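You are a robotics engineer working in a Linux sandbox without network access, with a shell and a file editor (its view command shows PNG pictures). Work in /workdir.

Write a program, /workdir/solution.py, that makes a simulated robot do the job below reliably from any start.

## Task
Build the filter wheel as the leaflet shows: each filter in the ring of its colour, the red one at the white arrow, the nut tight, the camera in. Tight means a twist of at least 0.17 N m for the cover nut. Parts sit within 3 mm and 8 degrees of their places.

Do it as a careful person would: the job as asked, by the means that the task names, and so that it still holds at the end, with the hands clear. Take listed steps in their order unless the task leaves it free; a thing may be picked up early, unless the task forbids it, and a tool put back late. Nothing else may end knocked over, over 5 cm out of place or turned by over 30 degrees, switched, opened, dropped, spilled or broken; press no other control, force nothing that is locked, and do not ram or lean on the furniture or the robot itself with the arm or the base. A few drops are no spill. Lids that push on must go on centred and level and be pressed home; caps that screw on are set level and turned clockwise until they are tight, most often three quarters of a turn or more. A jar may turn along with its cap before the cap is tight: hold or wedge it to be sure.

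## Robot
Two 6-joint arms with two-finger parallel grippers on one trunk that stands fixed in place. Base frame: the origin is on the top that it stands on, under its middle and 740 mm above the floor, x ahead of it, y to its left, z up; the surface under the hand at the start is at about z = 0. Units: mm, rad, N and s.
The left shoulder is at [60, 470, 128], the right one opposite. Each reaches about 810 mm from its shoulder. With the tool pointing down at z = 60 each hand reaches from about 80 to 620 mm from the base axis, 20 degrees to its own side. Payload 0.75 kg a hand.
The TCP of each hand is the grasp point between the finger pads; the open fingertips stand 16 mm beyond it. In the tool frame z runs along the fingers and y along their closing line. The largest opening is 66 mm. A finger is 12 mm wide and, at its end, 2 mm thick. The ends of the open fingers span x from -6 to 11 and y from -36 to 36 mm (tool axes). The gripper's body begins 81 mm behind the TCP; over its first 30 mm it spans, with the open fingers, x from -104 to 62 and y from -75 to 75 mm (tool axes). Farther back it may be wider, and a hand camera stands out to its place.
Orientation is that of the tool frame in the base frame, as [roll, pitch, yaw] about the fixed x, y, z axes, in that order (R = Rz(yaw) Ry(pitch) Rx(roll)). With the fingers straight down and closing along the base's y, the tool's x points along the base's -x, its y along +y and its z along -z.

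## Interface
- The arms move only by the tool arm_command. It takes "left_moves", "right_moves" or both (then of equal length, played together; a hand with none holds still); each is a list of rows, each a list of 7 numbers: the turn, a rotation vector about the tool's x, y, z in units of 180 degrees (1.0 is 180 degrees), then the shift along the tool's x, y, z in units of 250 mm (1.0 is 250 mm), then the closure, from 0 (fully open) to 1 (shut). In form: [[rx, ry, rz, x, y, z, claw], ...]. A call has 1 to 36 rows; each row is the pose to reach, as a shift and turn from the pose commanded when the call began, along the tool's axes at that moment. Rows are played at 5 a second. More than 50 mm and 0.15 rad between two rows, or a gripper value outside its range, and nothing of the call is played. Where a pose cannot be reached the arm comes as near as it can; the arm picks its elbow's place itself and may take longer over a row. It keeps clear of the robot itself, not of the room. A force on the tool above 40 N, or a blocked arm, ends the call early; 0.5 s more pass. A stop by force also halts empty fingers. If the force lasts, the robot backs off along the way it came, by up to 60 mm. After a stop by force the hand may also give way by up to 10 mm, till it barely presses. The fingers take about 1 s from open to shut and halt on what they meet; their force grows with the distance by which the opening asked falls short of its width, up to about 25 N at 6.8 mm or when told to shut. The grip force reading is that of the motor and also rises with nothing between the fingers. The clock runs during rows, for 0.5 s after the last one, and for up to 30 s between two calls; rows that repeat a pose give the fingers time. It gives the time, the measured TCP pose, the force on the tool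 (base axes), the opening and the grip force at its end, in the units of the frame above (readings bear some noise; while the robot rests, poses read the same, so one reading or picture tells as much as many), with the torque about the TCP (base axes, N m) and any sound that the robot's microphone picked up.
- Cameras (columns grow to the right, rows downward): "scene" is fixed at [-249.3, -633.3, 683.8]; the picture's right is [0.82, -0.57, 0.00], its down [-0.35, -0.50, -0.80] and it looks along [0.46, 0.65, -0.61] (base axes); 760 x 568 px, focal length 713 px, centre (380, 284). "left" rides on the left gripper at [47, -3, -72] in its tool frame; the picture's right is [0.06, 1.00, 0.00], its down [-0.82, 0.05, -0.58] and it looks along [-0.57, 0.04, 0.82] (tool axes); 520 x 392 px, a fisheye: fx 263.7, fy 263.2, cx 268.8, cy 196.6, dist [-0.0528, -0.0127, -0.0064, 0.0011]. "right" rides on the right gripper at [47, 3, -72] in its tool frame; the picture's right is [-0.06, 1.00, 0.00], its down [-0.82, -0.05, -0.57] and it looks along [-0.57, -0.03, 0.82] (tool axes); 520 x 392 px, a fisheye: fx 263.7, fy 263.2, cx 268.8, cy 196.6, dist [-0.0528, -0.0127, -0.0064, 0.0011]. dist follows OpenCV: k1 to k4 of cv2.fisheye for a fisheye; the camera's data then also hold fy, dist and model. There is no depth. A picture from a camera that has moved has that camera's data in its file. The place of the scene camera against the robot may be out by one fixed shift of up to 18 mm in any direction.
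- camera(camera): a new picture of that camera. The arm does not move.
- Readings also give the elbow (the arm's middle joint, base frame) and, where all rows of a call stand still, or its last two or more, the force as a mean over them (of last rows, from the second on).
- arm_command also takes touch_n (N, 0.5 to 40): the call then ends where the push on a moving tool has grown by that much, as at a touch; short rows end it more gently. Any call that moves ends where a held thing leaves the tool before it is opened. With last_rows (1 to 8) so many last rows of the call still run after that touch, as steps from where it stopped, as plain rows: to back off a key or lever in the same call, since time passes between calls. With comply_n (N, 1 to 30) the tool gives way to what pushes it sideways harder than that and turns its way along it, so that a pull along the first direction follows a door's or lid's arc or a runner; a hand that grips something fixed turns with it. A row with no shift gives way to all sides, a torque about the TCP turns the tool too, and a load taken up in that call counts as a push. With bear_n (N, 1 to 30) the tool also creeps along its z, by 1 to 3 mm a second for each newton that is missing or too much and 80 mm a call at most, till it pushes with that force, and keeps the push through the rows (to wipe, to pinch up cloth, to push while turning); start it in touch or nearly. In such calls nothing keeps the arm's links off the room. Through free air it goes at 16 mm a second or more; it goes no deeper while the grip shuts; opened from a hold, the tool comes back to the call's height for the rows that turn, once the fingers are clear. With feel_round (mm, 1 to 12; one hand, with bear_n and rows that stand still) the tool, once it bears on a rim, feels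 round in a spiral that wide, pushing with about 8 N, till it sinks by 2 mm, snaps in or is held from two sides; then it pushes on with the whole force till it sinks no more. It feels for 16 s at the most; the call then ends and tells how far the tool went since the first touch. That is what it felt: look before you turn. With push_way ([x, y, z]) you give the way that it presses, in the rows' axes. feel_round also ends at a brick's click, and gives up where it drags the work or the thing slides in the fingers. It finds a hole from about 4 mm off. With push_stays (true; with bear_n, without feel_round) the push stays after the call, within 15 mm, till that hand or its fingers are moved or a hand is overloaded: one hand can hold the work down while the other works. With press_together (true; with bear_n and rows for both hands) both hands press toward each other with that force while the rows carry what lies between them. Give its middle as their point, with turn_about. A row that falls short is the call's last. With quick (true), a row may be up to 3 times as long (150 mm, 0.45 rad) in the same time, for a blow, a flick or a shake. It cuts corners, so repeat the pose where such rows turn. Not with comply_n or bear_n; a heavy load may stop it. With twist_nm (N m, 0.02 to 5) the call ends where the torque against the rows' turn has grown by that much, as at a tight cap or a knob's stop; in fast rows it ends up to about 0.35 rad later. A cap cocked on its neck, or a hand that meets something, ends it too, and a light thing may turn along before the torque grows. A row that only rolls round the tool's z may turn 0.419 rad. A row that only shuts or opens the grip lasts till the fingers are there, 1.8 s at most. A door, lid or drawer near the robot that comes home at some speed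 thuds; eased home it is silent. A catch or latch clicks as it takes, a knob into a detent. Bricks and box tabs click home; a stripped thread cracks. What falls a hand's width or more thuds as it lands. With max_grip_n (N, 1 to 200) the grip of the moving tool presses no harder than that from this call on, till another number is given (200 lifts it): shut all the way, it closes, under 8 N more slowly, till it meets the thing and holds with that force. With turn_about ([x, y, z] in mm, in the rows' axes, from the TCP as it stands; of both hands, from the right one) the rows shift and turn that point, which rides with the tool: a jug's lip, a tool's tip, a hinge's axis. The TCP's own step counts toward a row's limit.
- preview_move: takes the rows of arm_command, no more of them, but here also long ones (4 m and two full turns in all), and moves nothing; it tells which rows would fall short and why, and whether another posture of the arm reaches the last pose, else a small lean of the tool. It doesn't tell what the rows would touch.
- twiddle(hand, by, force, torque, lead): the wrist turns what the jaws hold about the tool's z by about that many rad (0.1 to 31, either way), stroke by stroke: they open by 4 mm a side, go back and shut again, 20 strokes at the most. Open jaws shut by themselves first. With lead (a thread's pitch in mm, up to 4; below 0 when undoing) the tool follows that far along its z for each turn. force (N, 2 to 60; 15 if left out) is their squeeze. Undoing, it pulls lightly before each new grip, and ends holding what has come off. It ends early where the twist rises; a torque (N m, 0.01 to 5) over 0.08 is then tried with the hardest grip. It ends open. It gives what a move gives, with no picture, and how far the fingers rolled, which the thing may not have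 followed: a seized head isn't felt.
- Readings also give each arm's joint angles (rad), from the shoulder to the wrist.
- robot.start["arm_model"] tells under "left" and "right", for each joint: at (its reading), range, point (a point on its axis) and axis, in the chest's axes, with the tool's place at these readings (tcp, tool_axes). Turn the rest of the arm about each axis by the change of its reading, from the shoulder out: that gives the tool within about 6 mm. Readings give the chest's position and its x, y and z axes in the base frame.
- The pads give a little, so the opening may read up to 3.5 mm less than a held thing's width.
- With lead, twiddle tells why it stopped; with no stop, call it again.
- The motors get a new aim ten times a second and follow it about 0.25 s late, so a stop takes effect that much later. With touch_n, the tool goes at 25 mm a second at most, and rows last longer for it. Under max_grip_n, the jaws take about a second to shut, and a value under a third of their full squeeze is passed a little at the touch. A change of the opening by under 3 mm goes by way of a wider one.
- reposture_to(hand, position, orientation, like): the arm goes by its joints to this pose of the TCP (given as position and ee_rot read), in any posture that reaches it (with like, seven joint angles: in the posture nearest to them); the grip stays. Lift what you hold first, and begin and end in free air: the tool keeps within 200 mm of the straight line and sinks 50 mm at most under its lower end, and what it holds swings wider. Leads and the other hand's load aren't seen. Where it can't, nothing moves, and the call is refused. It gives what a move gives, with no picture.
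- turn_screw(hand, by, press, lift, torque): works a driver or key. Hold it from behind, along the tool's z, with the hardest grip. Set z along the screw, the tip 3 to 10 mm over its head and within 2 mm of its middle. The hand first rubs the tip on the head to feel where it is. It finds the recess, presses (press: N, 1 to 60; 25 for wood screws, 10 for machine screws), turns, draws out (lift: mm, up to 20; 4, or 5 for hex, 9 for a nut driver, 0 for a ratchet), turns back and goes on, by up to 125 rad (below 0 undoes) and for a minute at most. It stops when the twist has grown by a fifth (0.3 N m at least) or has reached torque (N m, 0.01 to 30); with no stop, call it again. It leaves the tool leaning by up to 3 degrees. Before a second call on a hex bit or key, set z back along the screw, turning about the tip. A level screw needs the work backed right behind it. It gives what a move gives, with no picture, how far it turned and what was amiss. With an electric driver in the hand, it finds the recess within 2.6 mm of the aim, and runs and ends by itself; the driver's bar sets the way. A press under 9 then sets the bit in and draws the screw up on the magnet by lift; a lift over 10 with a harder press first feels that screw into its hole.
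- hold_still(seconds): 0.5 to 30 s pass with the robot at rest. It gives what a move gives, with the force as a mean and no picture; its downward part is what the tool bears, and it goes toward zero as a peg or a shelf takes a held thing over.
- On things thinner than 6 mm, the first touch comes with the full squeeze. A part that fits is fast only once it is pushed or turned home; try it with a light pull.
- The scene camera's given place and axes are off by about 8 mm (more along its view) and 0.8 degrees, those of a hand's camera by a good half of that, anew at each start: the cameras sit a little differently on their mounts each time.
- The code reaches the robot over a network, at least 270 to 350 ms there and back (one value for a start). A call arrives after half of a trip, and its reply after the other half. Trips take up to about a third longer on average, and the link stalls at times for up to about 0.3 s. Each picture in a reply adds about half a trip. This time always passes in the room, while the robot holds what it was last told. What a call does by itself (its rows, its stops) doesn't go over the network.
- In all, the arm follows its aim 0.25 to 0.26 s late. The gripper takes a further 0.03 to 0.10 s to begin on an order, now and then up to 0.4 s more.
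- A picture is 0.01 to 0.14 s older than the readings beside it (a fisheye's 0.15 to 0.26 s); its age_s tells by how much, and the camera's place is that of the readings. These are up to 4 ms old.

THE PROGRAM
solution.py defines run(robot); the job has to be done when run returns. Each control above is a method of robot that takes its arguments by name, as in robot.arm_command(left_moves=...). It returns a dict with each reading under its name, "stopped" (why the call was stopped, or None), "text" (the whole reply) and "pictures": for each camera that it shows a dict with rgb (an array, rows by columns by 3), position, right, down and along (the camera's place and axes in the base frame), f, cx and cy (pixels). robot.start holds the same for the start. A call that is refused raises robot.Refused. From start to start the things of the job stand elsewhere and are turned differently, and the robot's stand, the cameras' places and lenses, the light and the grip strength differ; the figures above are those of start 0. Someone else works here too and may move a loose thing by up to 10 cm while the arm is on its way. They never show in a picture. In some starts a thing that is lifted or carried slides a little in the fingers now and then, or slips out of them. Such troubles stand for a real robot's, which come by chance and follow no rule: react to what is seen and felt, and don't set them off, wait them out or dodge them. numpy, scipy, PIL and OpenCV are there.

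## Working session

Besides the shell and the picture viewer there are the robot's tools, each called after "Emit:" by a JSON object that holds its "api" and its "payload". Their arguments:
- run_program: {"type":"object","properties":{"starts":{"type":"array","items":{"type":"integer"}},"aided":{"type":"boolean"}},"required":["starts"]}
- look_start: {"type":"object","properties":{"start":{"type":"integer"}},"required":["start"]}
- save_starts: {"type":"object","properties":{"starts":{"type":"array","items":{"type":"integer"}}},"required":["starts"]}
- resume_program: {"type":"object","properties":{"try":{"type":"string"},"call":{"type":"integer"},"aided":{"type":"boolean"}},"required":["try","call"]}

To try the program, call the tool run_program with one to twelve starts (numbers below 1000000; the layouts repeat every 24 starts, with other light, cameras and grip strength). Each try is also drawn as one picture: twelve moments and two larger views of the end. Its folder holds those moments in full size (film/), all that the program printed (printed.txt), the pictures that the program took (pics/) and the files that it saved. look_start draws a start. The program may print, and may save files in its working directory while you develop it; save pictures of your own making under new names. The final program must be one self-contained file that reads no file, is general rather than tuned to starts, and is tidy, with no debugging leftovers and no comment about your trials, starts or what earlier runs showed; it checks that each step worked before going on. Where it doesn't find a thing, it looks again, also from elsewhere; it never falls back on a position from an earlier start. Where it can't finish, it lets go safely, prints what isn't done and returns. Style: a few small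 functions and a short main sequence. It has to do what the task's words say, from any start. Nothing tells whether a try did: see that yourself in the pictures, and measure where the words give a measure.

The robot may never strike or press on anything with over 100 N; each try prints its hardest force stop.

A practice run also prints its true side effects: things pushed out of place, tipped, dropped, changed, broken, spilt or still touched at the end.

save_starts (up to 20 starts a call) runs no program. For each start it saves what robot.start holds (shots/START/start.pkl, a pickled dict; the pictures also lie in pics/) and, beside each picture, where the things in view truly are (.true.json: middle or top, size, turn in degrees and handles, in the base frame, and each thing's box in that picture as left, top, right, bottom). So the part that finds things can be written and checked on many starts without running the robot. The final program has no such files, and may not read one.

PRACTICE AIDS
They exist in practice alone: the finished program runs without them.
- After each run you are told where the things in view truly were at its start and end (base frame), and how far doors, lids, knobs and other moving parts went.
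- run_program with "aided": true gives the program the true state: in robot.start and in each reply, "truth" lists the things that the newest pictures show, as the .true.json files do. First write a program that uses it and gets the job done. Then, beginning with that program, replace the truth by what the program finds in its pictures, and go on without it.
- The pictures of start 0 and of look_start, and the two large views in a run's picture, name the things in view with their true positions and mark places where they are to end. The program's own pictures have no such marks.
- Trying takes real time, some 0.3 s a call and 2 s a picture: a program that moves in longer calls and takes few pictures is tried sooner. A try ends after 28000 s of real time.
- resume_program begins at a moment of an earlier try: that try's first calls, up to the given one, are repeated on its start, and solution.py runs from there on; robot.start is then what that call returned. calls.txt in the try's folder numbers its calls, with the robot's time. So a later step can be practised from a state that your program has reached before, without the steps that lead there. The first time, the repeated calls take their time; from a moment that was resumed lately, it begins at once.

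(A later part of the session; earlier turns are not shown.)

Emit:
{"api": "run_program", "payload": {"starts": [100,101,102,103,108,111,113,116,117], "aided": false}}

```text
start 100: the program ran to its end; ended at 1105 s after 632 calls; force stops 0; side effects: none; picture: runs/036_start100/film.png
truly, at the start (base frame, mm): filter disc middle [285.0, 128.0, 20.0], turned -40.0 degrees; red filter middle [186.0, 275.0, 15.0], turned -169.0 degrees; yellow filter middle [193.0, 195.0, 15.0], turned -90.0 degrees; green filter middle [438.0, 284.0, 6.0], turned -111.0 degrees; blue filter middle [253.0, 238.0, 15.0], turned -90.0 degrees; purple filter middle [176.0, 367.0, 6.0], turned 32.0 degrees; wheel cover middle [269.0, -218.0, 25.0], turned -90.0 degrees; planet camera middle [486.0, -368.0, 30.0], turned -22.0 degrees; cover nut middle [226.0, -371.0, 17.0], turned -76.0 degrees; filter wheel leaflet middle [497.0, -89.0, 133.0], turned -88.0 degrees; wheel housing middle [265.0, -40.0, 39.0], turned -90.0 degrees; filter wheel board middle [265.0, -40.0, 5.0], turned -90.0 degrees; yellow plug middle [378.0, -466.0, 7.0], turned -90.0 degrees; yellow lead middle [263.0, -498.0, 3.0]; yellow plug middle [378.0, -530.0, 7.0], turned -90.0 degrees
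truly, at the end (base frame, mm): filter disc middle [266.0, -36.0, 28.0], turned -93.0 degrees; red filter middle [223.0, -34.0, 25.0], turned 105.0 degrees; yellow filter middle [251.0, -76.0, 25.0], turned -145.0 degrees; green filter middle [298.0, -62.0, 25.0], turned -157.0 degrees; blue filter middle [301.0, -13.0, 25.0], turned -52.0 degrees; purple filter middle [254.0, 5.0, 25.0], turned -141.0 degrees; wheel cover middle [276.0, -36.0, 41.0], turned -91.0 degrees; planet camera middle [224.0, -35.0, 74.0], turned 110.0 degrees; cover nut middle [266.0, -36.0, 63.0], turned -63.0 degrees; yellow plug middle [378.0, -466.0, 7.0], turned -90.0 degrees; yellow plug middle [378.0, -530.0, 7.0], turned -90.0 degrees; yellow lead middle [263.0, -498.0, 3.0]; red plug middle [376.0, -591.0, 7.0], turned -90.0 degrees; red plug middle [376.0, -655.0, 7.0], turned -90.0 degrees; red lead middle [263.0, -623.0, 3.0]; green plug middle [378.0, -716.0, 7.0], turned -90.0 degrees
The filter wheel is built.

start 101: the program ran to its end; ended at 1523 s after 827 calls; force stops 0; side effects: none; picture: runs/036_start101/film.png
truly, at the start (base frame, mm): filter disc middle [285.0, 228.0, 20.0], turned -40.0 degrees; red filter middle [184.0, 425.0, 13.0], turned -147.0 degrees; yellow filter middle [154.0, 251.0, 11.0], turned -90.0 degrees; green filter middle [331.0, 359.0, 15.0], turned -93.0 degrees; blue filter middle [253.0, 338.0, 15.0], turned -90.0 degrees; purple filter middle [329.0, 431.0, 11.0], turned 85.0 degrees; wheel cover middle [234.0, -123.0, 25.0], turned 85.0 degrees; planet camera middle [275.0, -357.0, 21.0], turned 13.0 degrees; cover nut middle [115.0, -316.0, 8.0], turned 138.0 degrees; wheel housing middle [264.0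, 60.0, 39.0], turned -90.0 degrees; filter wheel board middle [265.0, 60.0, 5.0], turned -90.0 degrees; filter wheel leaflet middle [509.0, 115.0, 133.0], turned -91.0 degrees; yellow plug middle [378.0, -366.0, 7.0], turned -90.0 degrees; yellow lead middle [263.0, -398.0, 3.0]
truly, at the end (base frame, mm): wheel cover middle [274.0, 60.0, 41.0], turned -82.0 degrees; planet camera middle [275.0, -357.0, 21.0], turned 13.0 degrees; cover nut middle [115.0, -316.0, 8.0], turned 138.0 degrees; red plug middle [376.0, -491.0, 7.0], turned -90.0 degrees; yellow plug middle [378.0, -430.0, 7.0], turned -90.0 degrees; red plug middle [376.0, -555.0, 7.0], turned -90.0 degrees; yellow plug middle [378.0, -366.0, 7.0], turned -90.0 degrees; red lead middle [263.0, -523.0, 3.0]; yellow lead middle [263.0, -398.0, 3.0]; green plug middle [378.0, -616.0, 7.0], turned -90.0 degrees; wiring chart middle [634.0, -710.0, 133.0], turned -90.0 degrees; filter wheel leaflet middle [509.0, 115.0, 133.0], turned -91.0 degrees
Not done: cover, nut, camera

start 102: the program ran to its end; ended at 1077 s after 600 calls; force stops 0; side effects: none; picture: runs/036_start102/film.png
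truly, at the start (base frame, mm): filter disc middle [285.0, 177.0, 20.0], turned -40.0 degrees; red filter middle [181.0, 368.0, 15.0], turned 127.0 degrees; yellow filter middle [111.0, 280.0, 6.0], turned -54.0 degrees; green filter middle [320.0, 290.0, 15.0], turned -90.0 degrees; blue filter middle [253.0, 288.0, 15.0], turned -90.0 degrees; purple filter middle [189.0, 438.0, 6.0], turned 59.0 degrees; wheel cover middle [148.0, -216.0, 23.0], turned -51.0 degrees; planet camera middle [302.0, -341.0, 39.0], turned -14.0 degrees; cover nut middle [224.0, -382.0, 8.0], turned 112.0 degrees; filter wheel leaflet middle [506.0, 8.0, 133.0], turned -93.0 degrees; wheel housing middle [264.0, 10.0, 39.0], turned -90.0 degrees; filter wheel board middle [265.0, 10.0, 5.0], turned -90.0 degrees; yellow plug middle [377.0, -416.0, 7.0], turned -90.0 degrees; yellow lead middle [263.0, -448.0, 3.0]; yellow plug middle [377.0, -480.0, 7.0], turned -90.0 degrees
truly, at the end (base frame, mm): filter disc middle [268.0, 15.0, 28.0], turned -90.0 degrees; red filter middle [225.0, 15.0, 25.0], turned 151.0 degrees; yellow filter middle [254.0, -24.0, 25.0], turned -46.0 degrees; green filter middle [300.0, -10.0, 25.0], turned -128.0 degrees; blue filter middle [302.0, 40.0, 25.0], turned 161.0 degrees; purple filter middle [255.0, 55.0, 25.0], turned -19.0 degrees; wheel cover middle [277.0, 15.0, 41.0], turned -90.0 degrees; planet camera middle [226.0, 15.0, 74.0], turned 2.0 degrees; cover nut middle [267.0, 15.0, 63.0], turned 94.0 degrees; yellow plug middle [377.0, -480.0, 7.0], turned -90.0 degrees; yellow plug middle [377.0, -416.0, 7.0], turned -90.0 degrees; red plug middle [376.0, -541.0, 7.0], turned -90.0 degrees; yellow lead middle [263.0, -448.0, 3.0];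 red plug middle [376.0, -605.0, 7.0], turned -90.0 degrees; red lead middle [263.0, -573.0, 3.0]; green plug middle [378.0, -666.0, 7.0], turned -90.0 degrees
The filter wheel is built.

start 103: the program ran to its end; ended at 1673 s after 996 calls; force stops 0; side effects: none; picture: runs/036_start103/film.png
truly, at the start (base frame, mm): filter disc middle [285.0, 128.0, 20.0], turned -40.0 degrees; red filter middle [139.0, 365.0, 6.0], turned 89.0 degrees; green filter middle [370.0, 249.0, 13.0], turned -20.0 degrees; blue filter middle [256.0, 257.0, 15.0], turned -73.0 degrees; purple filter middle [314.0, 369.0, 6.0], turned 162.0 degrees; wheel cover middle [123.0, -235.0, 21.0], turned 8.0 degrees; planet camera middle [416.0, -423.0, 19.0], turned 43.0 degrees; cover nut middle [205.0, -414.0, 13.0], turned 1.0 degrees; wheel housing middle [265.0, -40.0, 39.0], turned -90.0 degrees; filter wheel board middle [265.0, -40.0, 5.0], turned -90.0 degrees; filter wheel leaflet middle [504.0, -33.0, 133.0], turned -95.0 degrees; yellow plug middle [377.0, -466.0, 7.0], turned -92.0 degrees; yellow lead middle [263.0, -498.0, 3.0]; yellow plug middle [378.0, -530.0, 7.0], turned -90.0 degrees
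truly, at the end (base frame, mm): filter disc middle [267.0, -40.0, 28.0], turned -90.0 degrees; red filter middle [225.0, -40.0, 25.0], turned -38.0 degrees; yellow filter middle [254.0, -80.0, 25.0], turned -41.0 degrees; green filter middle [300.0, -65.0, 25.0], turned -10.0 degrees; blue filter middle [301.0, -16.0, 25.0], turned 33.0 degrees; purple filter middle [254.0, 0.0, 25.0], turned 53.0 degrees; wheel cover middle [276.0, -40.0, 41.0], turned -90.0 degrees; planet camera middle [224.0, -39.0, 74.0], turned 95.0 degrees; cover nut middle [266.0, -40.0, 63.0], turned 46.0 degrees; yellow plug middle [377.0, -466.0, 7.0], turned -92.0 degrees; yellow plug middle [378.0, -530.0, 7.0], turned -90.0 degrees; yellow lead middle [263.0, -498.0, 3.0]; red plug middle [376.0, -591.0, 7.0], turned -90.0 degrees; red lead middle [263.0, -623.0, 3.0]; red plug middle [376.0, -655.0, 7.0], turned -90.0 degrees; green plug middle [378.0, -716.0, 7.0], turned -90.0 degrees
Trying again: the purple part is no longer where it was
Trying again: the red part does not go onto its seat
The filter wheel is built.

start 108: the program ran to its end; ended at 1182 s after 636 calls; force stops 0; side effects: none; picture: runs/036_start108/film.png
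truly, at the start (base frame, mm): filter disc middle [285.0, 178.0, 20.0], turned -40.0 degrees; red filter middle [190.0, 377.0, 12.0], turned -54.0 degrees; yellow filter middle [193.0, 245.0, 15.0], turned -90.0 degrees; green filter middle [487.0, 281.0, 6.0], turned -52.0 degrees; blue filter middle [253.0, 288.0, 15.0], turned -90.0 degrees; purple filter middle [307.0, 349.0, 15.0], turned 83.0 degrees; wheel cover middle [192.0, -164.0, 25.0], turned -178.0 degrees; planet camera middle [293.0, -331.0, 39.0], turned -115.0 degrees; cover nut middle [219.0, -364.0, 12.0], turned 3.0 degrees; filter wheel leaflet middle [494.0, 12.0, 133.0], turned -89.0 degrees; wheel housing middle [264.0, 10.0, 39.0], turned -90.0 degrees; filter wheel board middle [265.0, 10.0, 5.0], turned -90.0 degrees; yellow plug middle [378.0, -416.0, 7.0], turned -90.0 degrees
truly, at the end (base frame, mm): filter disc middle [267.0, 12.0, 28.0], turned -90.0 degrees; red filter middle [225.0, 12.0, 25.0], turned 162.0 degrees; yellow filter middle [254.0, -28.0, 25.0], turned -165.0 degrees; green filter middle [301.0, -13.0, 25.0], turned 27.0 degrees; blue filter middle [301.0, 37.0, 25.0], turned -168.0 degrees; purple filter middle [254.0, 52.0, 25.0], turned -83.0 degrees; wheel cover middle [276.0, 13.0, 41.0], turned -90.0 degrees; planet camera middle [224.0, 12.0, 74.0], turned -79.0 degrees; cover nut middle [267.0, 13.0, 63.0], turned -69.0 degrees; yellow plug middle [378.0, -480.0, 7.0], turned -90.0 degrees; yellow plug middle [378.0, -416.0, 7.0], turned -90.0 degrees; red plug middle [376.0, -541.0, 7.0], turned -90.0 degrees; yellow lead middle [263.0, -448.0, 3.0]; red plug middle [376.0, -605.0, 7.0], turned -90.0 degrees; red lead middle [263.0, -573.0, 3.0];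 green plug middle [378.0, -666.0, 7.0], turned -90.0 degrees
Trying again: the nut part is no longer where it was
Trying again: the nut part is no longer where it was
The filter wheel is built.

start 111: the program ran to its end; ended at 1235 s after 676 calls; force stops 0; side effects: none; picture: runs/036_start111/film.png
truly, at the start (base frame, mm): filter disc middle [285.0, 127.0, 20.0], turned -40.0 degrees; red filter middle [269.0, 400.0, 6.0], turned -73.0 degrees; yellow filter middle [193.0, 195.0, 15.0], turned -90.0 degrees; green filter middle [308.0, 271.0, 15.0], turned -22.0 degrees; blue filter middle [253.0, 238.0, 15.0], turned -90.0 degrees; purple filter middle [440.0, 223.0, 6.0], turned -171.0 degrees; wheel cover middle [269.0, -218.0, 25.0], turned -90.0 degrees; planet camera middle [418.0, -281.0, 19.0], turned 93.0 degrees; cover nut middle [225.0, -348.0, 17.0], turned 164.0 degrees; filter wheel leaflet middle [488.0, -36.0, 133.0], turned -90.0 degrees; wheel housing middle [264.0, -40.0, 39.0], turned -90.0 degrees; filter wheel board middle [265.0, -40.0, 5.0], turned -90.0 degrees; yellow plug middle [377.0, -466.0, 7.0], turned -90.0 degrees; yellow lead middle [263.0, -498.0, 3.0]
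truly, at the end (base frame, mm): filter disc middle [266.0, -38.0, 28.0], turned -90.0 degrees; red filter middle [223.0, -38.0, 25.0], turned -67.0 degrees; yellow filter middle [252.0, -78.0, 25.0], turned -104.0 degrees; green filter middle [299.0, -63.0, 25.0], turned -54.0 degrees; blue filter middle [299.0, -13.0, 25.0], turned -49.0 degrees; purple filter middle [253.0, 2.0, 25.0], turned 64.0 degrees; wheel cover middle [275.0, -37.0, 41.0], turned -90.0 degrees; planet camera middle [224.0, -36.0, 74.0], turned -75.0 degrees; cover nut middle [266.0, -38.0, 63.0], turned 167.0 degrees; yellow plug middle [377.0, -466.0, 7.0], turned -90.0 degrees; yellow plug middle [377.0, -530.0, 7.0], turned -90.0 degrees; red plug middle [376.0, -591.0, 7.0], turned -90.0 degrees; yellow lead middle [263.0, -498.0, 3.0]; red plug middle [376.0, -655.0, 7.0], turned -90.0 degrees; red lead middle [263.0, -623.0, 3.0]; green plug middle [378.0, -716.0, 7.0], turned -90.0 degrees
Trying again: the nut slips out of the fingers
Trying again: the nut slips out of the fingers
The filter wheel is built.

start 113: the program ran to its end; ended at 1043 s after 589 calls; force stops 0; side effects: none; picture: runs/036_start113/film.png
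truly, at the start (base frame, mm): filter disc middle [285.0, 127.0, 20.0], turned -40.0 degrees; red filter middle [222.0, 312.0, 15.0], turned 135.0 degrees; yellow filter middle [154.0, 212.0, 11.0], turned -141.0 degrees; green filter middle [419.0, 257.0, 6.0], turned -32.0 degrees; blue filter middle [253.0, 238.0, 15.0], turned -90.0 degrees; purple filter middle [319.0, 309.0, 15.0], turned 53.0 degrees; wheel cover middle [188.0, -229.0, 25.0], turned -180.0 degrees; planet camera middle [397.0, -279.0, 30.0], turned -180.0 degrees; cover nut middle [210.0, -345.0, 17.0], turned -90.0 degrees; wheel housing middle [264.0, -40.0, 39.0], turned -90.0 degrees; filter wheel leaflet middle [492.0, -22.0, 133.0], turned -90.0 degrees; filter wheel board middle [265.0, -40.0, 5.0], turned -90.0 degrees; yellow plug middle [377.0, -466.0, 7.0], turned -90.0 degrees; yellow lead middle [263.0, -498.0, 3.0]
truly, at the end (base frame, mm): filter disc middle [266.0, -37.0, 28.0], turned -90.0 degrees; red filter middle [223.0, -37.0, 25.0], turned 64.0 degrees; yellow filter middle [252.0, -77.0, 25.0], turned -67.0 degrees; green filter middle [300.0, -61.0, 25.0], turned -13.0 degrees; blue filter middle [299.0, -13.0, 25.0], turned -49.0 degrees; purple filter middle [252.0, 3.0, 25.0], turned -11.0 degrees; wheel cover middle [276.0, -37.0, 41.0], turned -90.0 degrees; planet camera middle [224.0, -36.0, 74.0], turned -159.0 degrees; cover nut middle [266.0, -37.0, 63.0], turned -102.0 degrees; yellow plug middle [377.0, -466.0, 7.0], turned -90.0 degrees; yellow plug middle [377.0, -530.0, 7.0], turned -90.0 degrees; yellow lead middle [263.0, -498.0, 3.0]; red plug middle [376.0, -591.0, 7.0], turned -90.0 degrees; red plug middle [376.0, -655.0, 7.0], turned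 -90.0 degrees; red lead middle [263.0, -623.0, 3.0]; green plug middle [378.0, -716.0, 7.0], turned -90.0 degrees
The filter wheel is built.

start 116: the program ran to its end; ended at 1097 s after 616 calls; force stops 0; side effects: none; picture: runs/036_start116/film.png
truly, at the start (base frame, mm): filter disc middle [285.0, 227.0, 20.0], turned -40.0 degrees; red filter middle [262.0, 511.0, 6.0], turned -60.0 degrees; yellow filter middle [57.0, 273.0, 6.0], turned -136.0 degrees; green filter middle [320.0, 340.0, 15.0], turned -90.0 degrees; blue filter middle [253.0, 338.0, 15.0], turned -90.0 degrees; purple filter middle [263.0, 395.0, 15.0], turned 54.0 degrees; wheel cover middle [269.0, -118.0, 25.0], turned -90.0 degrees; planet camera middle [262.0, -349.0, 20.0], turned -171.0 degrees; cover nut middle [182.0, -268.0, 17.0], turned -87.0 degrees; wheel housing middle [264.0, 60.0, 39.0], turned -90.0 degrees; filter wheel board middle [265.0, 60.0, 5.0], turned -90.0 degrees; filter wheel leaflet middle [496.0, 192.0, 133.0], turned -93.0 degrees; yellow plug middle [377.0, -366.0, 7.0], turned -90.0 degrees; yellow lead middle [263.0, -398.0, 3.0]
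truly, at the end (base frame, mm): filter disc middle [267.0, 61.0, 28.0], turned -90.0 degrees; red filter middle [224.0, 62.0, 25.0], turned -84.0 degrees; yellow filter middle [254.0, 22.0, 25.0], turned 166.0 degrees; green filter middle [300.0, 36.0, 25.0], turned -58.0 degrees; blue filter middle [301.0, 85.0, 25.0], turned -74.0 degrees; purple filter middle [254.0, 101.0, 25.0], turned 137.0 degrees; wheel cover middle [276.0, 62.0, 41.0], turned -91.0 degrees; planet camera middle [225.0, 63.0, 74.0], turned -77.0 degrees; cover nut middle [266.0, 62.0, 63.0], turned -73.0 degrees; red plug middle [376.0, -491.0, 7.0], turned -90.0 degrees; yellow plug middle [377.0, -430.0, 7.0], turned -90.0 degrees; red plug middle [376.0, -555.0, 7.0], turned -90.0 degrees; yellow plug middle [378.0, -366.0, 7.0], turned -90.0 degrees; red lead middle [263.0, -523.0, 3.0]; yellow lead middle [263.0, -398.0, 3.0]; green plug middle [378.0, -616.0, 7.0], turned -90.0 degrees
The filter wheel is built.

start 117: the program ran to its end; ended at 1092 s after 588 calls; force stops 0; side effects: none; picture: runs/036_start117/film.png
truly, at the start (base frame, mm): filter disc middle [285.0, 177.0, 20.0], turned -40.0 degrees; red filter middle [219.0, 379.0, 12.0], turned 35.0 degrees; yellow filter middle [156.0, 252.0, 11.0], turned 69.0 degrees; green filter middle [320.0, 290.0, 15.0], turned -90.0 degrees; blue filter middle [253.0, 288.0, 15.0], turned -90.0 degrees; purple filter middle [420.0, 440.0, 6.0], turned 41.0 degrees; wheel cover middle [269.0, -168.0, 25.0], turned -90.0 degrees; planet camera middle [309.0, -393.0, 19.0], turned -177.0 degrees; cover nut middle [194.0, -339.0, 17.0], turned 143.0 degrees; filter wheel leaflet middle [508.0,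 -10.0, 133.0], turned -91.0 degrees; wheel housing middle [264.0, 10.0, 39.0], turned -90.0 degrees; filter wheel board middle [265.0, 10.0, 5.0], turned -90.0 degrees; yellow plug middle [377.0, -416.0, 7.0], turned -85.0 degrees; yellow lead middle [263.0, -449.0, 3.0]
truly, at the end (base frame, mm): filter disc middle [267.0, 13.0, 28.0], turned -91.0 degrees; red filter middle [224.0, 14.0, 25.0], turned 59.0 degrees; yellow filter middle [253.0, -26.0, 25.0], turned 124.0 degrees; green filter middle [300.0, -12.0, 25.0], turned -89.0 degrees; blue filter middle [300.0, 38.0, 25.0], turned -154.0 degrees; purple filter middle [253.0, 53.0, 25.0], turned -39.0 degrees; wheel cover middle [276.0, 14.0, 41.0], turned -91.0 degrees; planet camera middle [224.0, 15.0, 74.0], turned -106.0 degrees; cover nut middle [267.0, 13.0, 63.0], turned 107.0 degrees; yellow plug middle [377.0, -480.0, 7.0], turned -90.0 degrees; yellow plug middle [377.0, -416.0, 7.0], turned -85.0 degrees; red plug middle [376.0, -541.0, 7.0], turned -90.0 degrees; yellow lead middle [263.0, -449.0, 3.0]; red plug middle [376.0, -605.0, 7.0], turned -90.0 degrees; red lead middle [263.0, -573.0, 3.0]; green plug middle [378.0, -666.0, 7.0], turned -90.0 degrees
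The filter wheel is built.
```

```bash
cd /workdir && grep -n "=====" runs/036_start101/log.txt; awk '/===== cover 1/{p=1} p' runs/036_start101/log.txt | cut -c1-190 | head -150
```

```text
11:  73  152 ===== disc 1
27: 119  263 ===== purple 1
51: 166  338 ===== blue 1
74: 202  401 ===== green 1
100: 240  465 ===== yellow 1
201: 376  655 ===== red 1
243: 422  733 ===== cover 1
292: 511  888 ===== cover 2
311: 546  957 ===== cover 3
329: 582 1032 ===== cover 4
348: 624 1114 ===== cover 5
366: 665 1195 ===== cover 6
385: 706 1276 ===== cover 7
404: 749 1361 ===== cover 8
423: 786 1437 ===== cover 9
 422  733 ===== cover 1
 427  748   refit red 0.93 [-0.1 -0.1  0.  -1.   0.1 -0. ]
 427  748   refit yellow 0.90 [-0.5 -0.   0.7 -1.4  0.6 -0. ]
 427  748   refit green 0.93 [-0.5 -0.1  0.1 -0.   0.7 -0. ]
 427  748   refit blue 0.82 [ 0.2 -0.  -0.4  0.1 -0.5  0. ]
 427  748   refit purple 0.87 [ 0.6  0.1 -0.3 -0.7 -1.7 -0. ]
 427  748   refit disc 0.50 [-0.2 -0.1 -0.4  1.4  0.4 -0.1]
 427  748   refit housing 0.92 [ 0.1  0.  -0.2 -0.7  0.3  0. ]
 427  748   review red [-0.3  0.3 -0.8] tilt 0.9 yaw 0.0 None
 427  748   review yellow [-0.2  0.1 -0.3] tilt 1.2 yaw 0.0 None
 427  748   review green [ 0.5 -0.3 -0.3] tilt 0.6 yaw 0.0 None
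 427  748   review blue [ 0.1  0.1 -1.2] tilt 0.7 yaw 0.0 None
 427  748   review purple [ 0.3  0.5 -1.6] tilt 1.0 yaw 0.0 None
 427  748   review disc [ 0.1 -0.5  0.1] tilt 0.7 yaw 0.2 None
 427  748   housing None
 431  757 find cover [ 247.7 -123.7   17.4] 0.84 [ 248.  -124.9   24.5] tilt 0.3 2 | [ 247.7 -124.9   24.9] tilt 0.3 | [ 248.2 -124.7   24.2] tilt 0.2
 432  757   short 3.7 lean 17.2
 433  757   short 3.9 lean 8.6
 434  757   short 4.0 lean 17.2
 435  757   short 4.1 lean 8.6
 436  757 cost 4.3 lean 8.6 None
 438  766 hover 0.80 0.82 [ 248.1 -124.9   24.7] tilt 0.3
 447  780 at grip [-1.6 -2.1 -0.7 -0.1  0.2 -0.2]
 449  782 in hand cover 0.76 [ 0.2 -0.2 -0.6  0.2  0.   0.1] open 25.5
 451  784 in hand cover 0.75 [-0.  -0.  -0.  -0.1 -0.1  0. ] open 25.5
 456  795 in hand cover 0.64 [-0.  -0.   3.7  0.   0.8 -1.8] open 25.5
 463  805 over seat [-1.3  0.7 46.   0.2  0.6  0.4] None None
 474  819     down 13.0 [ 0.3  0.3 11.8  0.4  0.4 -0.1] [0.8, 1.7, 0.0]
 475  821     down 10.0 [ 0.  -0.5 10.4  0.   0.6 -0.1] [-2.3, -4.2, 1.9]
 476  822     down 7.0 [ 0.3  0.1 10.3  0.2  0.5 -0.1] [-1.5, -3.3, 4.4]
 477  823     down 4.0 [ 0.3  0.5  9.7  0.3  0.5 -0. ] [-1.0, -0.3, 8.7]
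 478  840    > arm_command the right tool went since the first touch: [-5.3, -2.8, -0.4]
 478  840 felt [-4.4 -1.2  9.1  2.1 -0.3 -2.5] [3.2, -2.4, 4.8]
 480  842 in hand cover 0.33 [ 1.8  0.5  2.  -0.9  1.9 -3.1] open 24.9
 487  852 over seat [-2.2  1.3  9.9 -0.4 -0.3  0.2] None None
 488  853     down 6.9 [-2.4  1.   4.2 -0.3 -0.2  0.3] [-0.6, -1.8, 1.3]
 489  854     down 3.9 [-2.4  1.   3.9 -0.3 -0.5  0.2] [-0.7, -0.7, 2.4]
 490  856     down 0.9 [-2.6  0.7  1.8 -0.3 -0.4 -0.1] [-1.3, -2.0, 4.6]
 491  857     down -2.1 [-2.4  0.7  1.8 -0.2 -0.5 -0. ] [-1.3, -0.1, 10.3]
 493  858 in hand cover 0.42 [-0.6  0.   0.8  0.4 -0.8 -1.8] open 24.8
 500  868 over seat [-1.2  1.   6.8 -0.2 -0.7 -0.1] None None
 501  870     down 3.8 [-1.   0.9  6.6 -0.3 -0.9  0.2] [-3.3, -0.3, -0.4]
 502  871     down 0.8 [-0.7  1.   4.  -0.2 -1.1  0.2] [-3.3, 1.2, 1.1]
 503  872     down -2.2 [-0.6  1.2  0.8 -0.1 -1.   0.3] [-2.4, 0.3, 5.1]
 504  873     down -5.2 [-0.6  1.2  0.8 -0.1 -1.1  0.3] [-2.0, 1.9, 9.8]
 511  888   refit cover 0.75 [-3.1 -1.2 -0.6  0.1  0.9  8.9]
 511  888   review cover [-2.6 -0.   0.2] tilt 0.4 yaw 9.7 None
 511  888   UNSEATED cover True
 511  888   housing None
 511  888 ===== cover 2
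 515  897   refit cover 0.80 [ 0.1 -0.   0.1 -0.2  0.2  0.1]
 515  897   review cover [-2.6 -0.1  0.3] tilt 0.1 yaw 9.8 None
 515  897   UNSEATED cover True
 515  897   housing None
 520  912 find cover [268.5  59.4  33.9] 0.82 [268.3  59.3  40.9] tilt 0.7 4 | [268.3  59.3  40.9] tilt 0.7 | [268.3  59.3  40.8] tilt 0.7 | [268.2  59.5  40.6] tilt 0.7 | [268.1  59.4  40.7
 521  912 cost 2.2 lean 0.0 None
 523  923 hover 0.71 0.79 [268.3  59.6  41. ] tilt 0.5
 528  931 at grip [-0.2 -0.3  0.3 -0.3  0.1 -0. ]
 530  933 in hand cover 0.75 [-0.  -0.3 -0.9  0.6 -0.3 -0.4] open 25.5
 531  933 in hand cover 0.75 [ 0.  -0.  -0.   0.1  0.  -0. ] open 25.5
 536  941 over seat [-0.4 -0.   3.7  0.4 -0.2 -0. ] None None
 537  942     down 0.7 [-0.  -0.5  3.1  0.3 -0.4 -0. ] [-2.2, 0.4, 0.0]
 538  943     down -2.3 [-0.1 -0.5  1.7  0.2 -0.3 -0. ] [-1.4, 2.2, 3.5]
 539  945     down -5.3 [-0.2 -0.6  1.2  0.1 -0.4 -0. ] [-3.3, 3.3, 10.8]
 546  957   refit cover 0.78 [-1.6  0.1 -0.8  0.1  0.2  9.6]
 546  957   review cover [-1.7 -0.5  0.5] tilt 0.4 yaw 9.6 None
 546  957   UNSEATED cover True
 546  957   housing None
 546  957 ===== cover 3
 551  972   refit cover 0.75 [-0.   0.  -0.3 -0.1  0.1 -0.3]
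 551  972   review cover [-1.7 -0.5  0.1] tilt 0.2 yaw 9.2 None
 551  972   UNSEATED cover True
 551  972   housing None
 556  987 find cover [269.3  59.   33.7] 0.77 [269.3  59.1  40.9] tilt 0.6 4 | [269.3  59.   41.1] tilt 0.6 | [269.3  59.1  41.1] tilt 0.6 | [269.4  59.   41.1] tilt 0.8 | [269.3  59.2  40.6
 557  987 cost 2.2 lean 0.0 None
 559  997 hover 0.72 0.75 [269.4  59.3  41.1] tilt 0.5
 567 1010 at grip [ 0.4  0.3 -0.8 -0.3  0.3 -0.2]
 569 1012 in hand cover 0.76 [ 0.7 -0.3 -0.2  0.5  0.  -0.5] open 25.5
 570 1012 in hand cover 0.77 [ 0.  -0.  -0.   0.1  0.  -0. ] open 25.5
 573 1017 over seat [-0.4 -0.1  5.   0.1  0.  -0.3] None None
 574 1018     down 2.0 [-0.1 -0.2  2.8  0.1 -0.2 -0.1] [-0.1, -1.1, 0.0]
 575 1020     down -1.0 [ 0.  -0.3  1.4  0.1 -0.2 -0.1] [-0.1, -0.3, 6.8]
 582 1032   refit cover 0.78 [-1.4 -0.2 -0.7  0.2  0.2  9.3]
 582 1032   review cover [-1.4 -0.5  0.7] tilt 0.4 yaw 9.2 None
 582 1032   UNSEATED cover True
 582 1032   housing None
 582 1032 ===== cover 4
 587 1047   refit cover 0.75 [ 0.1 -0.2 -0.3 -0.2  0.1 -0.2]
 587 1047   review cover [-1.4 -0.7  0.4] tilt 0.1 yaw 9.0 None
 587 1047   UNSEATED cover True
 587 1047   housing None
 592 1062 find cover [269.7  58.8  33.9] 0.77 [269.7  58.8  40.9] tilt 0.8 4 | [269.7  58.7  41.1] tilt 0.8 | [269.7  58.7  41.2] tilt 0.7 | [269.7  59.2  40.6] tilt 0.6 | [269.7  59.2  41. 
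 593 1062 cost 2.2 lean 0.0 None
 595 1072 hover 0.72 0.78 [269.8  59.1  41.1] tilt 0.6
 604 1086 at grip [-0.1 -0.1 -1.2 -0.1  0.3  0. ]
 606 1088 in hand cover 0.72 [ 0.9 -0.4 -0.6  0.6  0.2 -0.4] open 25.5
 607 1088 in hand cover 0.72 [ 0.  -0.  -0.   0.1  0.  -0. ] open 25.5
 614 1098 over seat [-0.6 -0.6  4.6  0.1 -0.1  0.1] None None
 615 1099     down 1.6 [-0.4  0.1  2.8  0.1 -0.2  0. ] [0.1, -1.7, 0.6]
 616 1100     down -1.4 [-0.1 -0.1  1.7 -0.1 -0.3  0. ] [-1.2, 1.8, 3.5]
 617 1102     down -4.4 [-0.1 -0.1  1.4 -0.1 -0.3  0. ] [-1.4, 0.4, 11.1]
 624 1114   refit cover 0.74 [-1.1 -0.6 -1.   0.3  0.1  9.1]
 624 1114   review cover [-1.2 -0.8  0.5] tilt 0.5 yaw 9.2 None
 624 1114   UNSEATED cover True
 624 1114   housing None
 624 1114 ===== cover 5
 629 1129   refit cover 0.75 [ 0.2 -0.  -0.1 -0.2  0.1 -0.1]
 629 1129   review cover [-1.  -0.8  0.4] tilt 0.2 yaw 9.0 None
 629 1129   UNSEATED cover True
 629 1129   housing None
 634 1144 find cover [270.1  58.7  33.9] 0.78 [269.8  58.9  40.9] tilt 0.3 4 | [269.7  58.9  40.8] tilt 0.5 | [269.7  58.9  40.9] tilt 0.5 | [269.9  59.   40.6] tilt 0.6 | [269.9  59.1  40.8
 635 1144 cost 2.2 lean 0.0 None
 637 1154 hover 0.72 0.73 [270.   59.1  41.1] tilt 0.2
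 646 1168 at grip [ 0.8 -0.2  1.4 -0.1  0.1  0.1]
 648 1170 in hand cover 0.74 [ 0.5 -0.1 -0.3  0.1 -0.2 -0.4] open 25.5
 649 1170 in hand cover 0.75 [ 0. -0. -0.  0.  0.  0.] open 25.5
 656 1180 over seat [-0.5 -0.3  4.4  0.2 -0.1 -0.2] None None
 657 1182     down 1.4 [-0.7  0.2  1.4  0.2 -0.2 -0.1] [-1.8, 1.3, 9.5]
 658 1183     down -1.6 [-0.6  0.   1.4  0.1 -0.4 -0.1] [-2.1, 1.5, 12.7]
 665 1195   refit cover 0.75 [-0.4 -1.  -1.   0.2  0.   8.9]
 665 1195   review cover [-1.  -0.9  0.4] tilt 0.5 yaw 8.8 None
 665 1195   UNSEATED cover True
 665 1195   housing None
 665 1195 ===== cover 6
 670 1211   refit cover 0.76 [-0.   0.2 -0.1 -0.2  0.2 -0.2]
 670 1211   review cover [-1.1 -0.7  0.3] tilt 0.3 yaw 8.6 None
 670 1211   UNSEATED cover True
 670 1211   housing None
 675 1225 find cover [270.   58.8  33.8] 0.79 [270.   58.7  40.8] tilt 0.5 4 | [270.   58.7  40.6] tilt 0.6 | [270.   58.7  40.7] tilt 0.5 | [270.   58.8  41. ] tilt 0.5 | [270.   58.9  40.8
 676 1225 cost 2.2 lean 0.0 None
 678 1235 hover 0.71 0.74 [270.1  58.9  40.9] tilt 0.4
 686 1248 at grip [-0.2 -0.6 -0.2  0.3  0.  -0. ]
 688 1250 in hand cover 0.73 [-0.2 -0.3 -1.   0.5 -0.2 -0.4] open 25.5
 689 1250 in hand cover 0.73 [ 0.  -0.  -0.   0.1  0.  -0. ] open 25.5
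 696 1260 over seat [-0.2 -1.1  5.7 -0.  -0.1 -0.2] None None
 697 1261     down 2.7 [ 0.1 -0.1  3.7  0.1 -0.4 -0. ] [0.4, -0.8, -0.2]
 698 1262     down -0.3 [ 0.2 -0.5  2.2 -0.  -0.4 -0. ] [-0.8, -0.4, 1.8]
 699 1264     down -3.3 [ 0.3 -0.5  1.3 -0.1 -0.5 -0. ] [-0.2, 0.5, 9.5]
 706 1276   refit cover 0.79 [-0.7 -1.  -0.9  0.3  0.4  8.9]
 706 1276   review cover [-0.4 -1.5  0.4] tilt 0.4 yaw 8.9 None
 706 1276   UNSEATED cover True
 706 1276   housing None
 706 1276 ===== cover 7
 711 1291   refit cover 0.76 [ 0.1  0.1  0.2 -0.1  0.  -0.3]
 711 1291   review cover [-0.2 -1.5  0.6] tilt 0.2 yaw 8.6 None
 711 1291   UNSEATED cover True
 711 1291   housing None
 716 1306 find cover [270.9  58.   34.1] 0.76 [270.6  58.1  40.8] tilt 0.6 4 | [270.5  58.   40.9] tilt 0.7 | [270.5  58.   41. ] tilt 0.7 | [270.7  58.4  40.7] tilt 0.6 | [270.7  58.4  40.8
 717 1306 cost 2.2 lean 0.0 None
 719 1317 hover 0.71 0.71 [270.8  58.3  41.1] tilt 0.5
```

View /workdir/runs/036_start101/film.png

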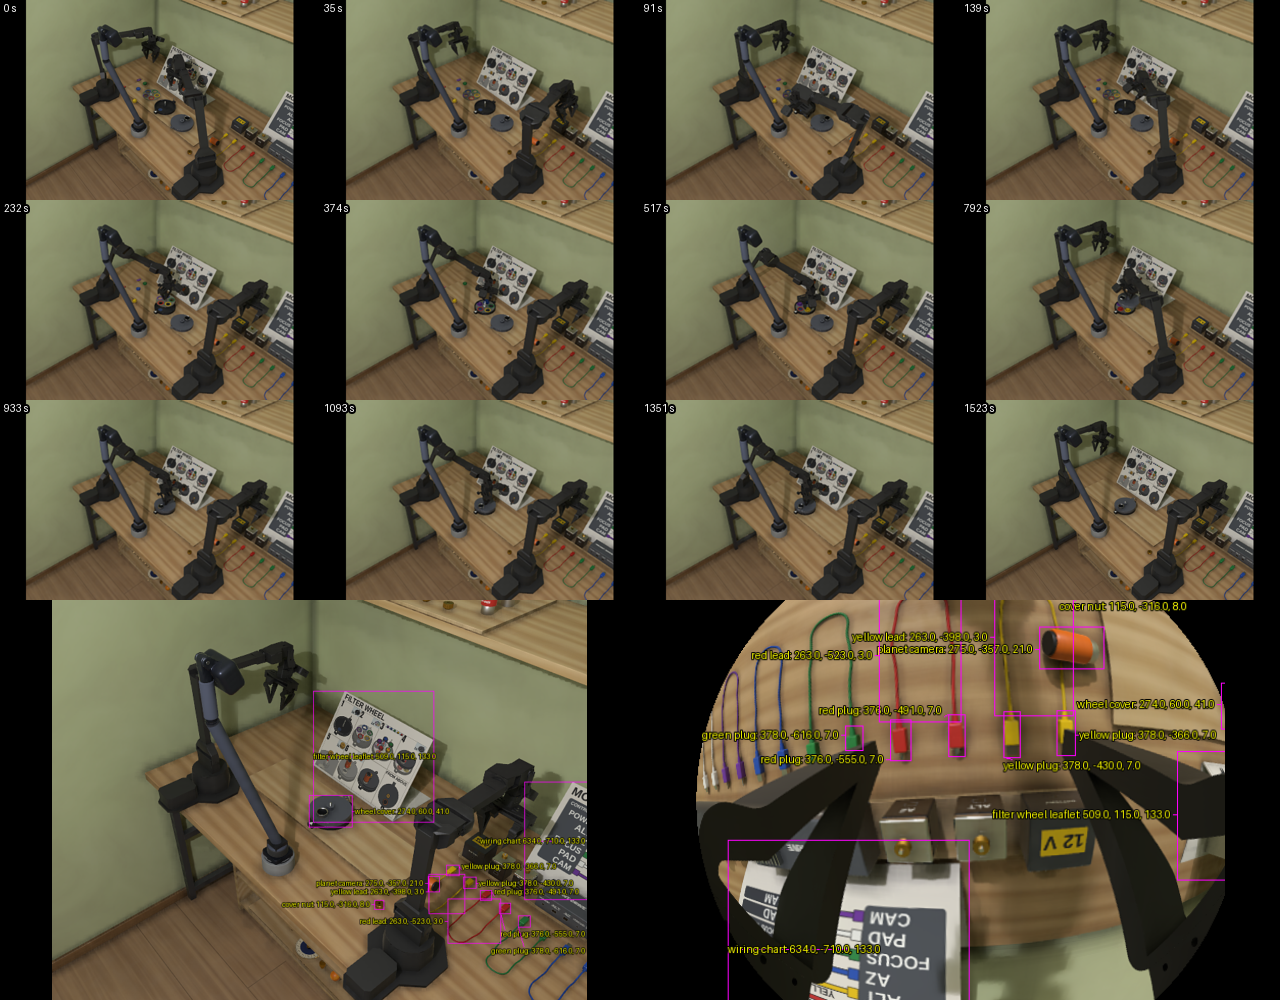

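```bash
cd /workdir && cat sh.py; python3 sh.py 036_start101 refit,find cover 110 505 560
```

```text
from dev import *
# usage: sh.py rundir [tags] [names] [box] [from] [to]
P=all_parts(); ims=[]
a=sys.argv+['']*6
for d in a[1].split(','):
  for c,tag,n,pic,pose,clear,fit in pickle.load(open(f'runs/{d}/shots.pkl','rb')):
    if (a[2] and tag not in a[2].split(',')) or (a[3] and n not in a[3].split(',')) or c<int(a[5] or 0) or c>int(a[6] or 99999): continue
    v=View(pic,pose); v.clear=clear; box=int(a[4] or 70)
    ims.append(draw(v,[(P[n].shape,fit[0])] if fit else [],sc=min(3,140/box) if box else 1,box=box if fit and box else None,txt='%d %s %s %.2f'%(c,tag,n,fit[1] if fit else 0)))
print(len(ims)); grid(ims[:20],5 if int(a[4] or 70) else 3)Traceback (most recent call last):
  File "/workdir/sh.py", line 9, in <module>
    ims.append(draw(v,[(P[n].shape,fit[0])] if fit else [],sc=min(3,140/box) if box else 1,box=box if fit and box else None,txt='%d %s %s %.2f'%(c,tag,n,fit[1] if fit else 0)))
               ~~~~^^^^^^^^^^^^^^^^^^^^^^^^^^^^^^^^^^^^^^^^^^^^^^^^^^^^^^^^^^^^^^^^^^^^^^^^^^^^^^^^^^^^^^^^^^^^^^^^^^^^^^^^^^^^^^^^^^^^^^^^^^^^^^^^^^^^^^^^^^^^^^^^^^^^^^^^^^^^
  File "/workdir/dev.py", line 10, in draw
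    u=view.project(carry(pose,shape(carry(inverse(pose),view.pose[:3,3]))[:,:3])); U.append(u)
                                                        ~~~~~~~~~^^^^^^
TypeError: 'NoneType' object is not subscriptable
```

```bash
cd /workdir && sed -n 100,201p runs/036_start101/log.txt | cut -c1-170
```

```text
 240  465 ===== yellow 1
 244  474 find yellow [158.8 249.   10.8] 0.60 [158.1 251.2  10.1] tilt 20.5 1 | [158.1 251.3  10.5] tilt 23.5
 245  474 cost 5.0 lean 0.0 None
 247  482 hover 0.45 0.76 [158.6 251.4   9.5] tilt 23.0
 257  498 at grip [-0.3  0.6  0.8  0.2 -0.  -0.2]
 259  499 in hand yellow 0.71 [ 2.6 -0.3 -1.5 -0.9 -2.1 -0.2] open 30.4
 261  502 in hand yellow 0.78 [ 0.1  0.  -0.3 -0.4  0.1 -0.1] open 30.4
 265  508 in hand yellow 0.75 [ 1.3  0.1 -0.1  0.2 -0.1  0. ] open 30.3
 265  508   refit green 0.97 [ 0.3  0.3  1.3  0.2  0.4 -0. ]
 265  508   refit blue 0.00 [0. 0. 0. 0. 0. 0.]
 265  508   refit purple 0.60 [ 0.1  0.4  0.3 -0.   0.6  0. ]
 265  508   refit disc 0.71 [ 0.4  0.3  1.3  0.2  0.1 -0. ]
 272  518 over seat [ 0.5 -0.7  7.4 -0.2  0.5 -0.1] None None
 273  519     down 4.4 [-0.2 -0.2  6.6 -0.3  0.6  0.4] [0.9, -1.0, 2.1]
 274  520     down 1.4 [-0.2 -0.4  4.2 -0.3  0.5  0.5] [0.5, -0.8, 1.2]
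 275  522     down -1.6 [-0.3 -0.3  3.7 -0.4  0.6  0.5] [0.1, -0.4, 7.5]
 277  524 in hand yellow 0.71 [ 0.   0.  -0.  -0.1 -0.1 -0. ] open 30.3
 277  524   refit green 0.97 [-0.1 -0.3  0.1  0.7 -0.1  0. ]
 277  524   refit blue 0.00 [0. 0. 0. 0. 0. 0.]
 277  524   refit purple 0.46 [-0.1 -0.4  0.   0.3 -0.  -0. ]
 277  524   refit disc 0.71 [-0.1 -0.5 -0.2  0.6  0.3 -0. ]
 284  534 over seat [-0.4 -0.1  8.2 -0.2 -0.4 -0. ] None None
 285  535     down 5.2 [-0.1  0.4  4.8 -0.4 -0.5 -0.1] [1.0, -2.3, 0.5]
 286  536     down 2.2 [-0.  -0.   4.3 -0.5 -0.6 -0.1] [0.8, -1.4, 4.0]
 287  537     down -0.8 [ 0.3 -0.8  4.4 -0.7 -0.7 -0.2] [-0.3, 1.1, 6.7]
 289  539 in hand yellow 0.71 [ 0.1 -0.  -0.2 -0.   0.1  0. ] open 30.3
 289  539   refit green 0.98 [-0.2  0.2 -0.  -0.2  0.5  0. ]
 289  539   refit blue 0.00 [0. 0. 0. 0. 0. 0.]
 289  539   refit purple 0.45 [-0.   0.2  0.2 -0.1  0.   0. ]
 289  539   refit disc 0.72 [-0.1  0.3 -0.1  0.2 -0.1 -0. ]
 296  549 over seat [ 0.9 -1.1  7.6 -0.8  0.6 -0. ] None None
 297  550     down 4.6 [ 0.9  1.2  4.9 -0.5  0.5 -0.1] [0.5, -1.8, 3.1]
 298  551     down 1.6 [ 1.1  1.   4.9 -0.6  0.4 -0.1] [-0.7, 1.4, 7.9]
 300  553 in hand yellow 0.71 [ 0.  -0.  -0.   0.   0.2  0. ] open 30.3
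 300  553   refit green 0.97 [ 0.3  0.   0.3  0.2 -0.1 -0. ]
 300  553   refit blue 0.00 [0. 0. 0. 0. 0. 0.]
 300  553   refit purple 0.54 [ 0.2 -0.1 -0.  -0.1  0.1  0. ]
 300  553   refit disc 0.74 [ 0.3 -0.1  0.3  0.  -0.1  0. ]
 307  563 over seat [ 0.5 -0.9  9.4 -0.2 -1.1 -0. ] None None
 308  564     down 6.4 [ 1.1 -2.1  9.1 -0.4 -1.3 -0. ] [0.9, -0.2, 1.7]
 309  565     down 3.4 [ 0.9 -2.2  6.2 -0.4 -1.3 -0. ] [0.0, -0.5, 1.5]
 310  566     down 0.4 [ 1.1 -2.3  5.  -0.6 -1.3 -0. ] [-0.2, -0.7, 5.8]
 311  568     down -2.6 [ 1.3 -2.5  4.7 -0.7 -1.4 -0.2] [0.3, 0.0, 11.7]
 313  570 in hand yellow 0.75 [-0.   0.  -0.1  0.  -0.9  0. ] open 30.1
 313  570   refit green 0.97 [ 0.1  0.1 -0.1 -0.3 -0.5 -0. ]
 313  570   refit blue 0.00 [0. 0. 0. 0. 0. 0.]
 313  570   refit purple 0.38 [ 0.   0.2  0.1 -0.2  0.   0. ]
 313  570   refit disc 0.73 [-0.   0.2  0.1 -0.   0.   0. ]
 320  580 over seat [ 0.7  0.4  9.8 -0.3  0.5  0.2] None None
 321  581     down 6.8 [ 0.2  0.7  6.4 -0.5  0.6  0. ] [-0.1, -1.6, 2.2]
 322  582     down 3.8 [ 0.4  0.5  5.2 -0.6  0.6  0.1] [0.0, -0.1, 1.5]
 323  583     down 0.8 [ 0.3  0.2  4.6 -0.7  0.5  0.1] [-0.2, -1.5, 5.2]
 324  585     down -2.2 [ 0.3  0.1  4.5 -0.7  0.5  0.1] [-0.7, 1.7, 10.4]
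 326  586 in hand yellow 0.76 [ 0.2 -0.1 -0.3  0.   0.5  0. ] open 30.1
 326  586   refit green 0.97 [-0.2 -0.2  0.1  0.2  0.2  0. ]
 326  586   refit blue 0.00 [0. 0. 0. 0. 0. 0.]
 326  586   refit purple 0.23 [-0.2 -0.2 -0.   0.1 -0.2 -0. ]
 326  586   refit disc 0.73 [-0.2 -0.3 -0.1 -0.2  0.1  0. ]
 330  592 over seat [ 0.3  0.1  7.9 -0.1  0.1 -0.2] None None
 331  594     down 4.9 [ 1.2 -0.5  6.3 -0.4 -0.   0.2] [-0.7, -1.0, 1.1]
 332  595     down 1.9 [ 1.2 -0.3  4.7 -0.5  0.   0.2] [0.4, -2.6, 9.3]
 334  596 in hand yellow 0.69 [-0.6  0.   0.6  0.1 -1.4  0.1] open 30.1
 334  596   refit green 0.97 [ 0.  -0.1  0.1  0.3 -0.2  0. ]
 334  596   refit blue 0.00 [0. 0. 0. 0. 0. 0.]
 334  596   refit purple 0.77 [-0.2 -0.3  0.1  0.2 -0.2 -0. ]
 334  596   refit disc 0.73 [ 0.  -0.1  0.2  0.1 -0.  -0. ]
 341  606 over seat [ 0.2 -0.9  9.9 -0.3 -0.9  0.1] None None
 342  607     down 6.9 [ 0.5  0.2  8.4 -0.2 -1.  -0. ] [0.2, -0.2, 0.8]
 343  609     down 3.9 [-0.   0.9  5.  -0.2 -0.9 -0.1] [-0.2, -1.0, 1.1]
 344  610     down 0.9 [-0.1  1.2  4.5 -0.1 -0.9 -0. ] [-0.9, 4.0, 6.1]
 346  612 in hand yellow 0.73 [-0.1 -0.   0.1  0.1 -0.4  0. ] open 30.1
 346  612   refit green 0.98 [ 0.   0.1 -0.2  0.2  0.1  0. ]
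 346  612   refit blue 0.00 [0. 0. 0. 0. 0. 0.]
 346  612   refit purple 0.15 [ 0.   0.1  0.  -0.   0.   0. ]
 346  612   refit disc 0.74 [ 0.1  0.1 -0.2  0.1 -0.3  0. ]
 353  621 over seat [-0.3  0.9  7.1 -0.4  0.4 -0.2] None None
 354  622     down 4.1 [ 0.1 -0.   5.3 -0.6  0.3  0.5] [-0.7, 1.7, 0.4]
 355  624     down 1.1 [ 0.5 -1.5  4.4 -1.   0.2  0.1] [-0.5, -0.1, 4.6]
 356  625     down -1.9 [ 0.6 -1.5  4.4 -1.   0.2  0.1] [-0.4, 0.4, 8.9]
 358  627 in hand yellow 0.76 [ 0.  -0.1 -0.1  0.2  0.2  0.1] open 30.1
 358  627   refit green 0.97 [-0.1  0.1  0.2  0.1  0.4  0. ]
 358  627   refit blue 0.00 [0. 0. 0. 0. 0. 0.]
 358  627   refit purple 0.69 [ 0.2  0.1  0.1 -0.1  0.2  0. ]
 358  627   refit disc 0.74 [ 0.   0.1  0.1 -0.1  0.3 -0. ]
 365  637 over seat [-0.1  1.3  7.6  0.2 -0.5  0. ] None None
 366  638     down 4.6 [-0.7 -0.4  3.8 -0.1 -0.3  0.1] [0.6, -2.3, 1.9]
 367  639     down 1.6 [ 0.7  0.2  3.  -0.1 -0.6  0. ] [0.8, 0.1, 3.8]
 368  640     down -1.4 [ 0.4 -0.2  0.2 -0.1 -0.5  0. ] [1.2, -0.9, 5.5]
 369  642     down -4.4 [ 0.4 -0.5  0.2 -0.2 -0.5  0. ] [0.2, 0.6, 9.9]
 376  655   refit yellow 0.88 [-0.  -1.4 -1.8  0.3 -0.3  0. ]
 376  655   refit green 0.82 [ 0.1 -0.3 -2.1 -0.9 -0.1 -0. ]
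 376  655   refit blue 0.81 [ 0.4  0.1 -0.3  0.3 -0.2  0. ]
 376  655   refit purple 0.88 [-0.1 -0.2 -0.7 -0.4  0.   0. ]
 376  655   refit disc 0.61 [-0.3  0.  -1.4 -0.7 -0.2  0. ]
 376  655   refit housing 0.93 [ 0.4  0.   0.  -0.   0.  -0. ]
 376  655   review yellow [ 0.1  0.  -0.6] tilt 1.0 yaw 0.0 None
 376  655   review green [ 0.7 -0.5 -1.1] tilt 0.7 yaw 0.0 None
 376  655   review blue [-0.1 -0.2 -1.1] tilt 0.3 yaw 0.0 None
 376  655   review purple [-0.5  0.1 -0.4] tilt 1.9 yaw 0.0 None
 376  655   review disc [ 0.5 -0.2 -0.5] tilt 0.4 yaw 0.1 None
 376  655   housing None
 376  655 ===== red 1
```

```bash
cd /workdir && sed -i 's/v=View(pic,pose); v.clear=clear/v=View(pic).seen_from(pose); v.clear=clear/' sh.py && python3 sh.py 036_start101 refit,find,hand cover 0 480 522
```

```text
8
```

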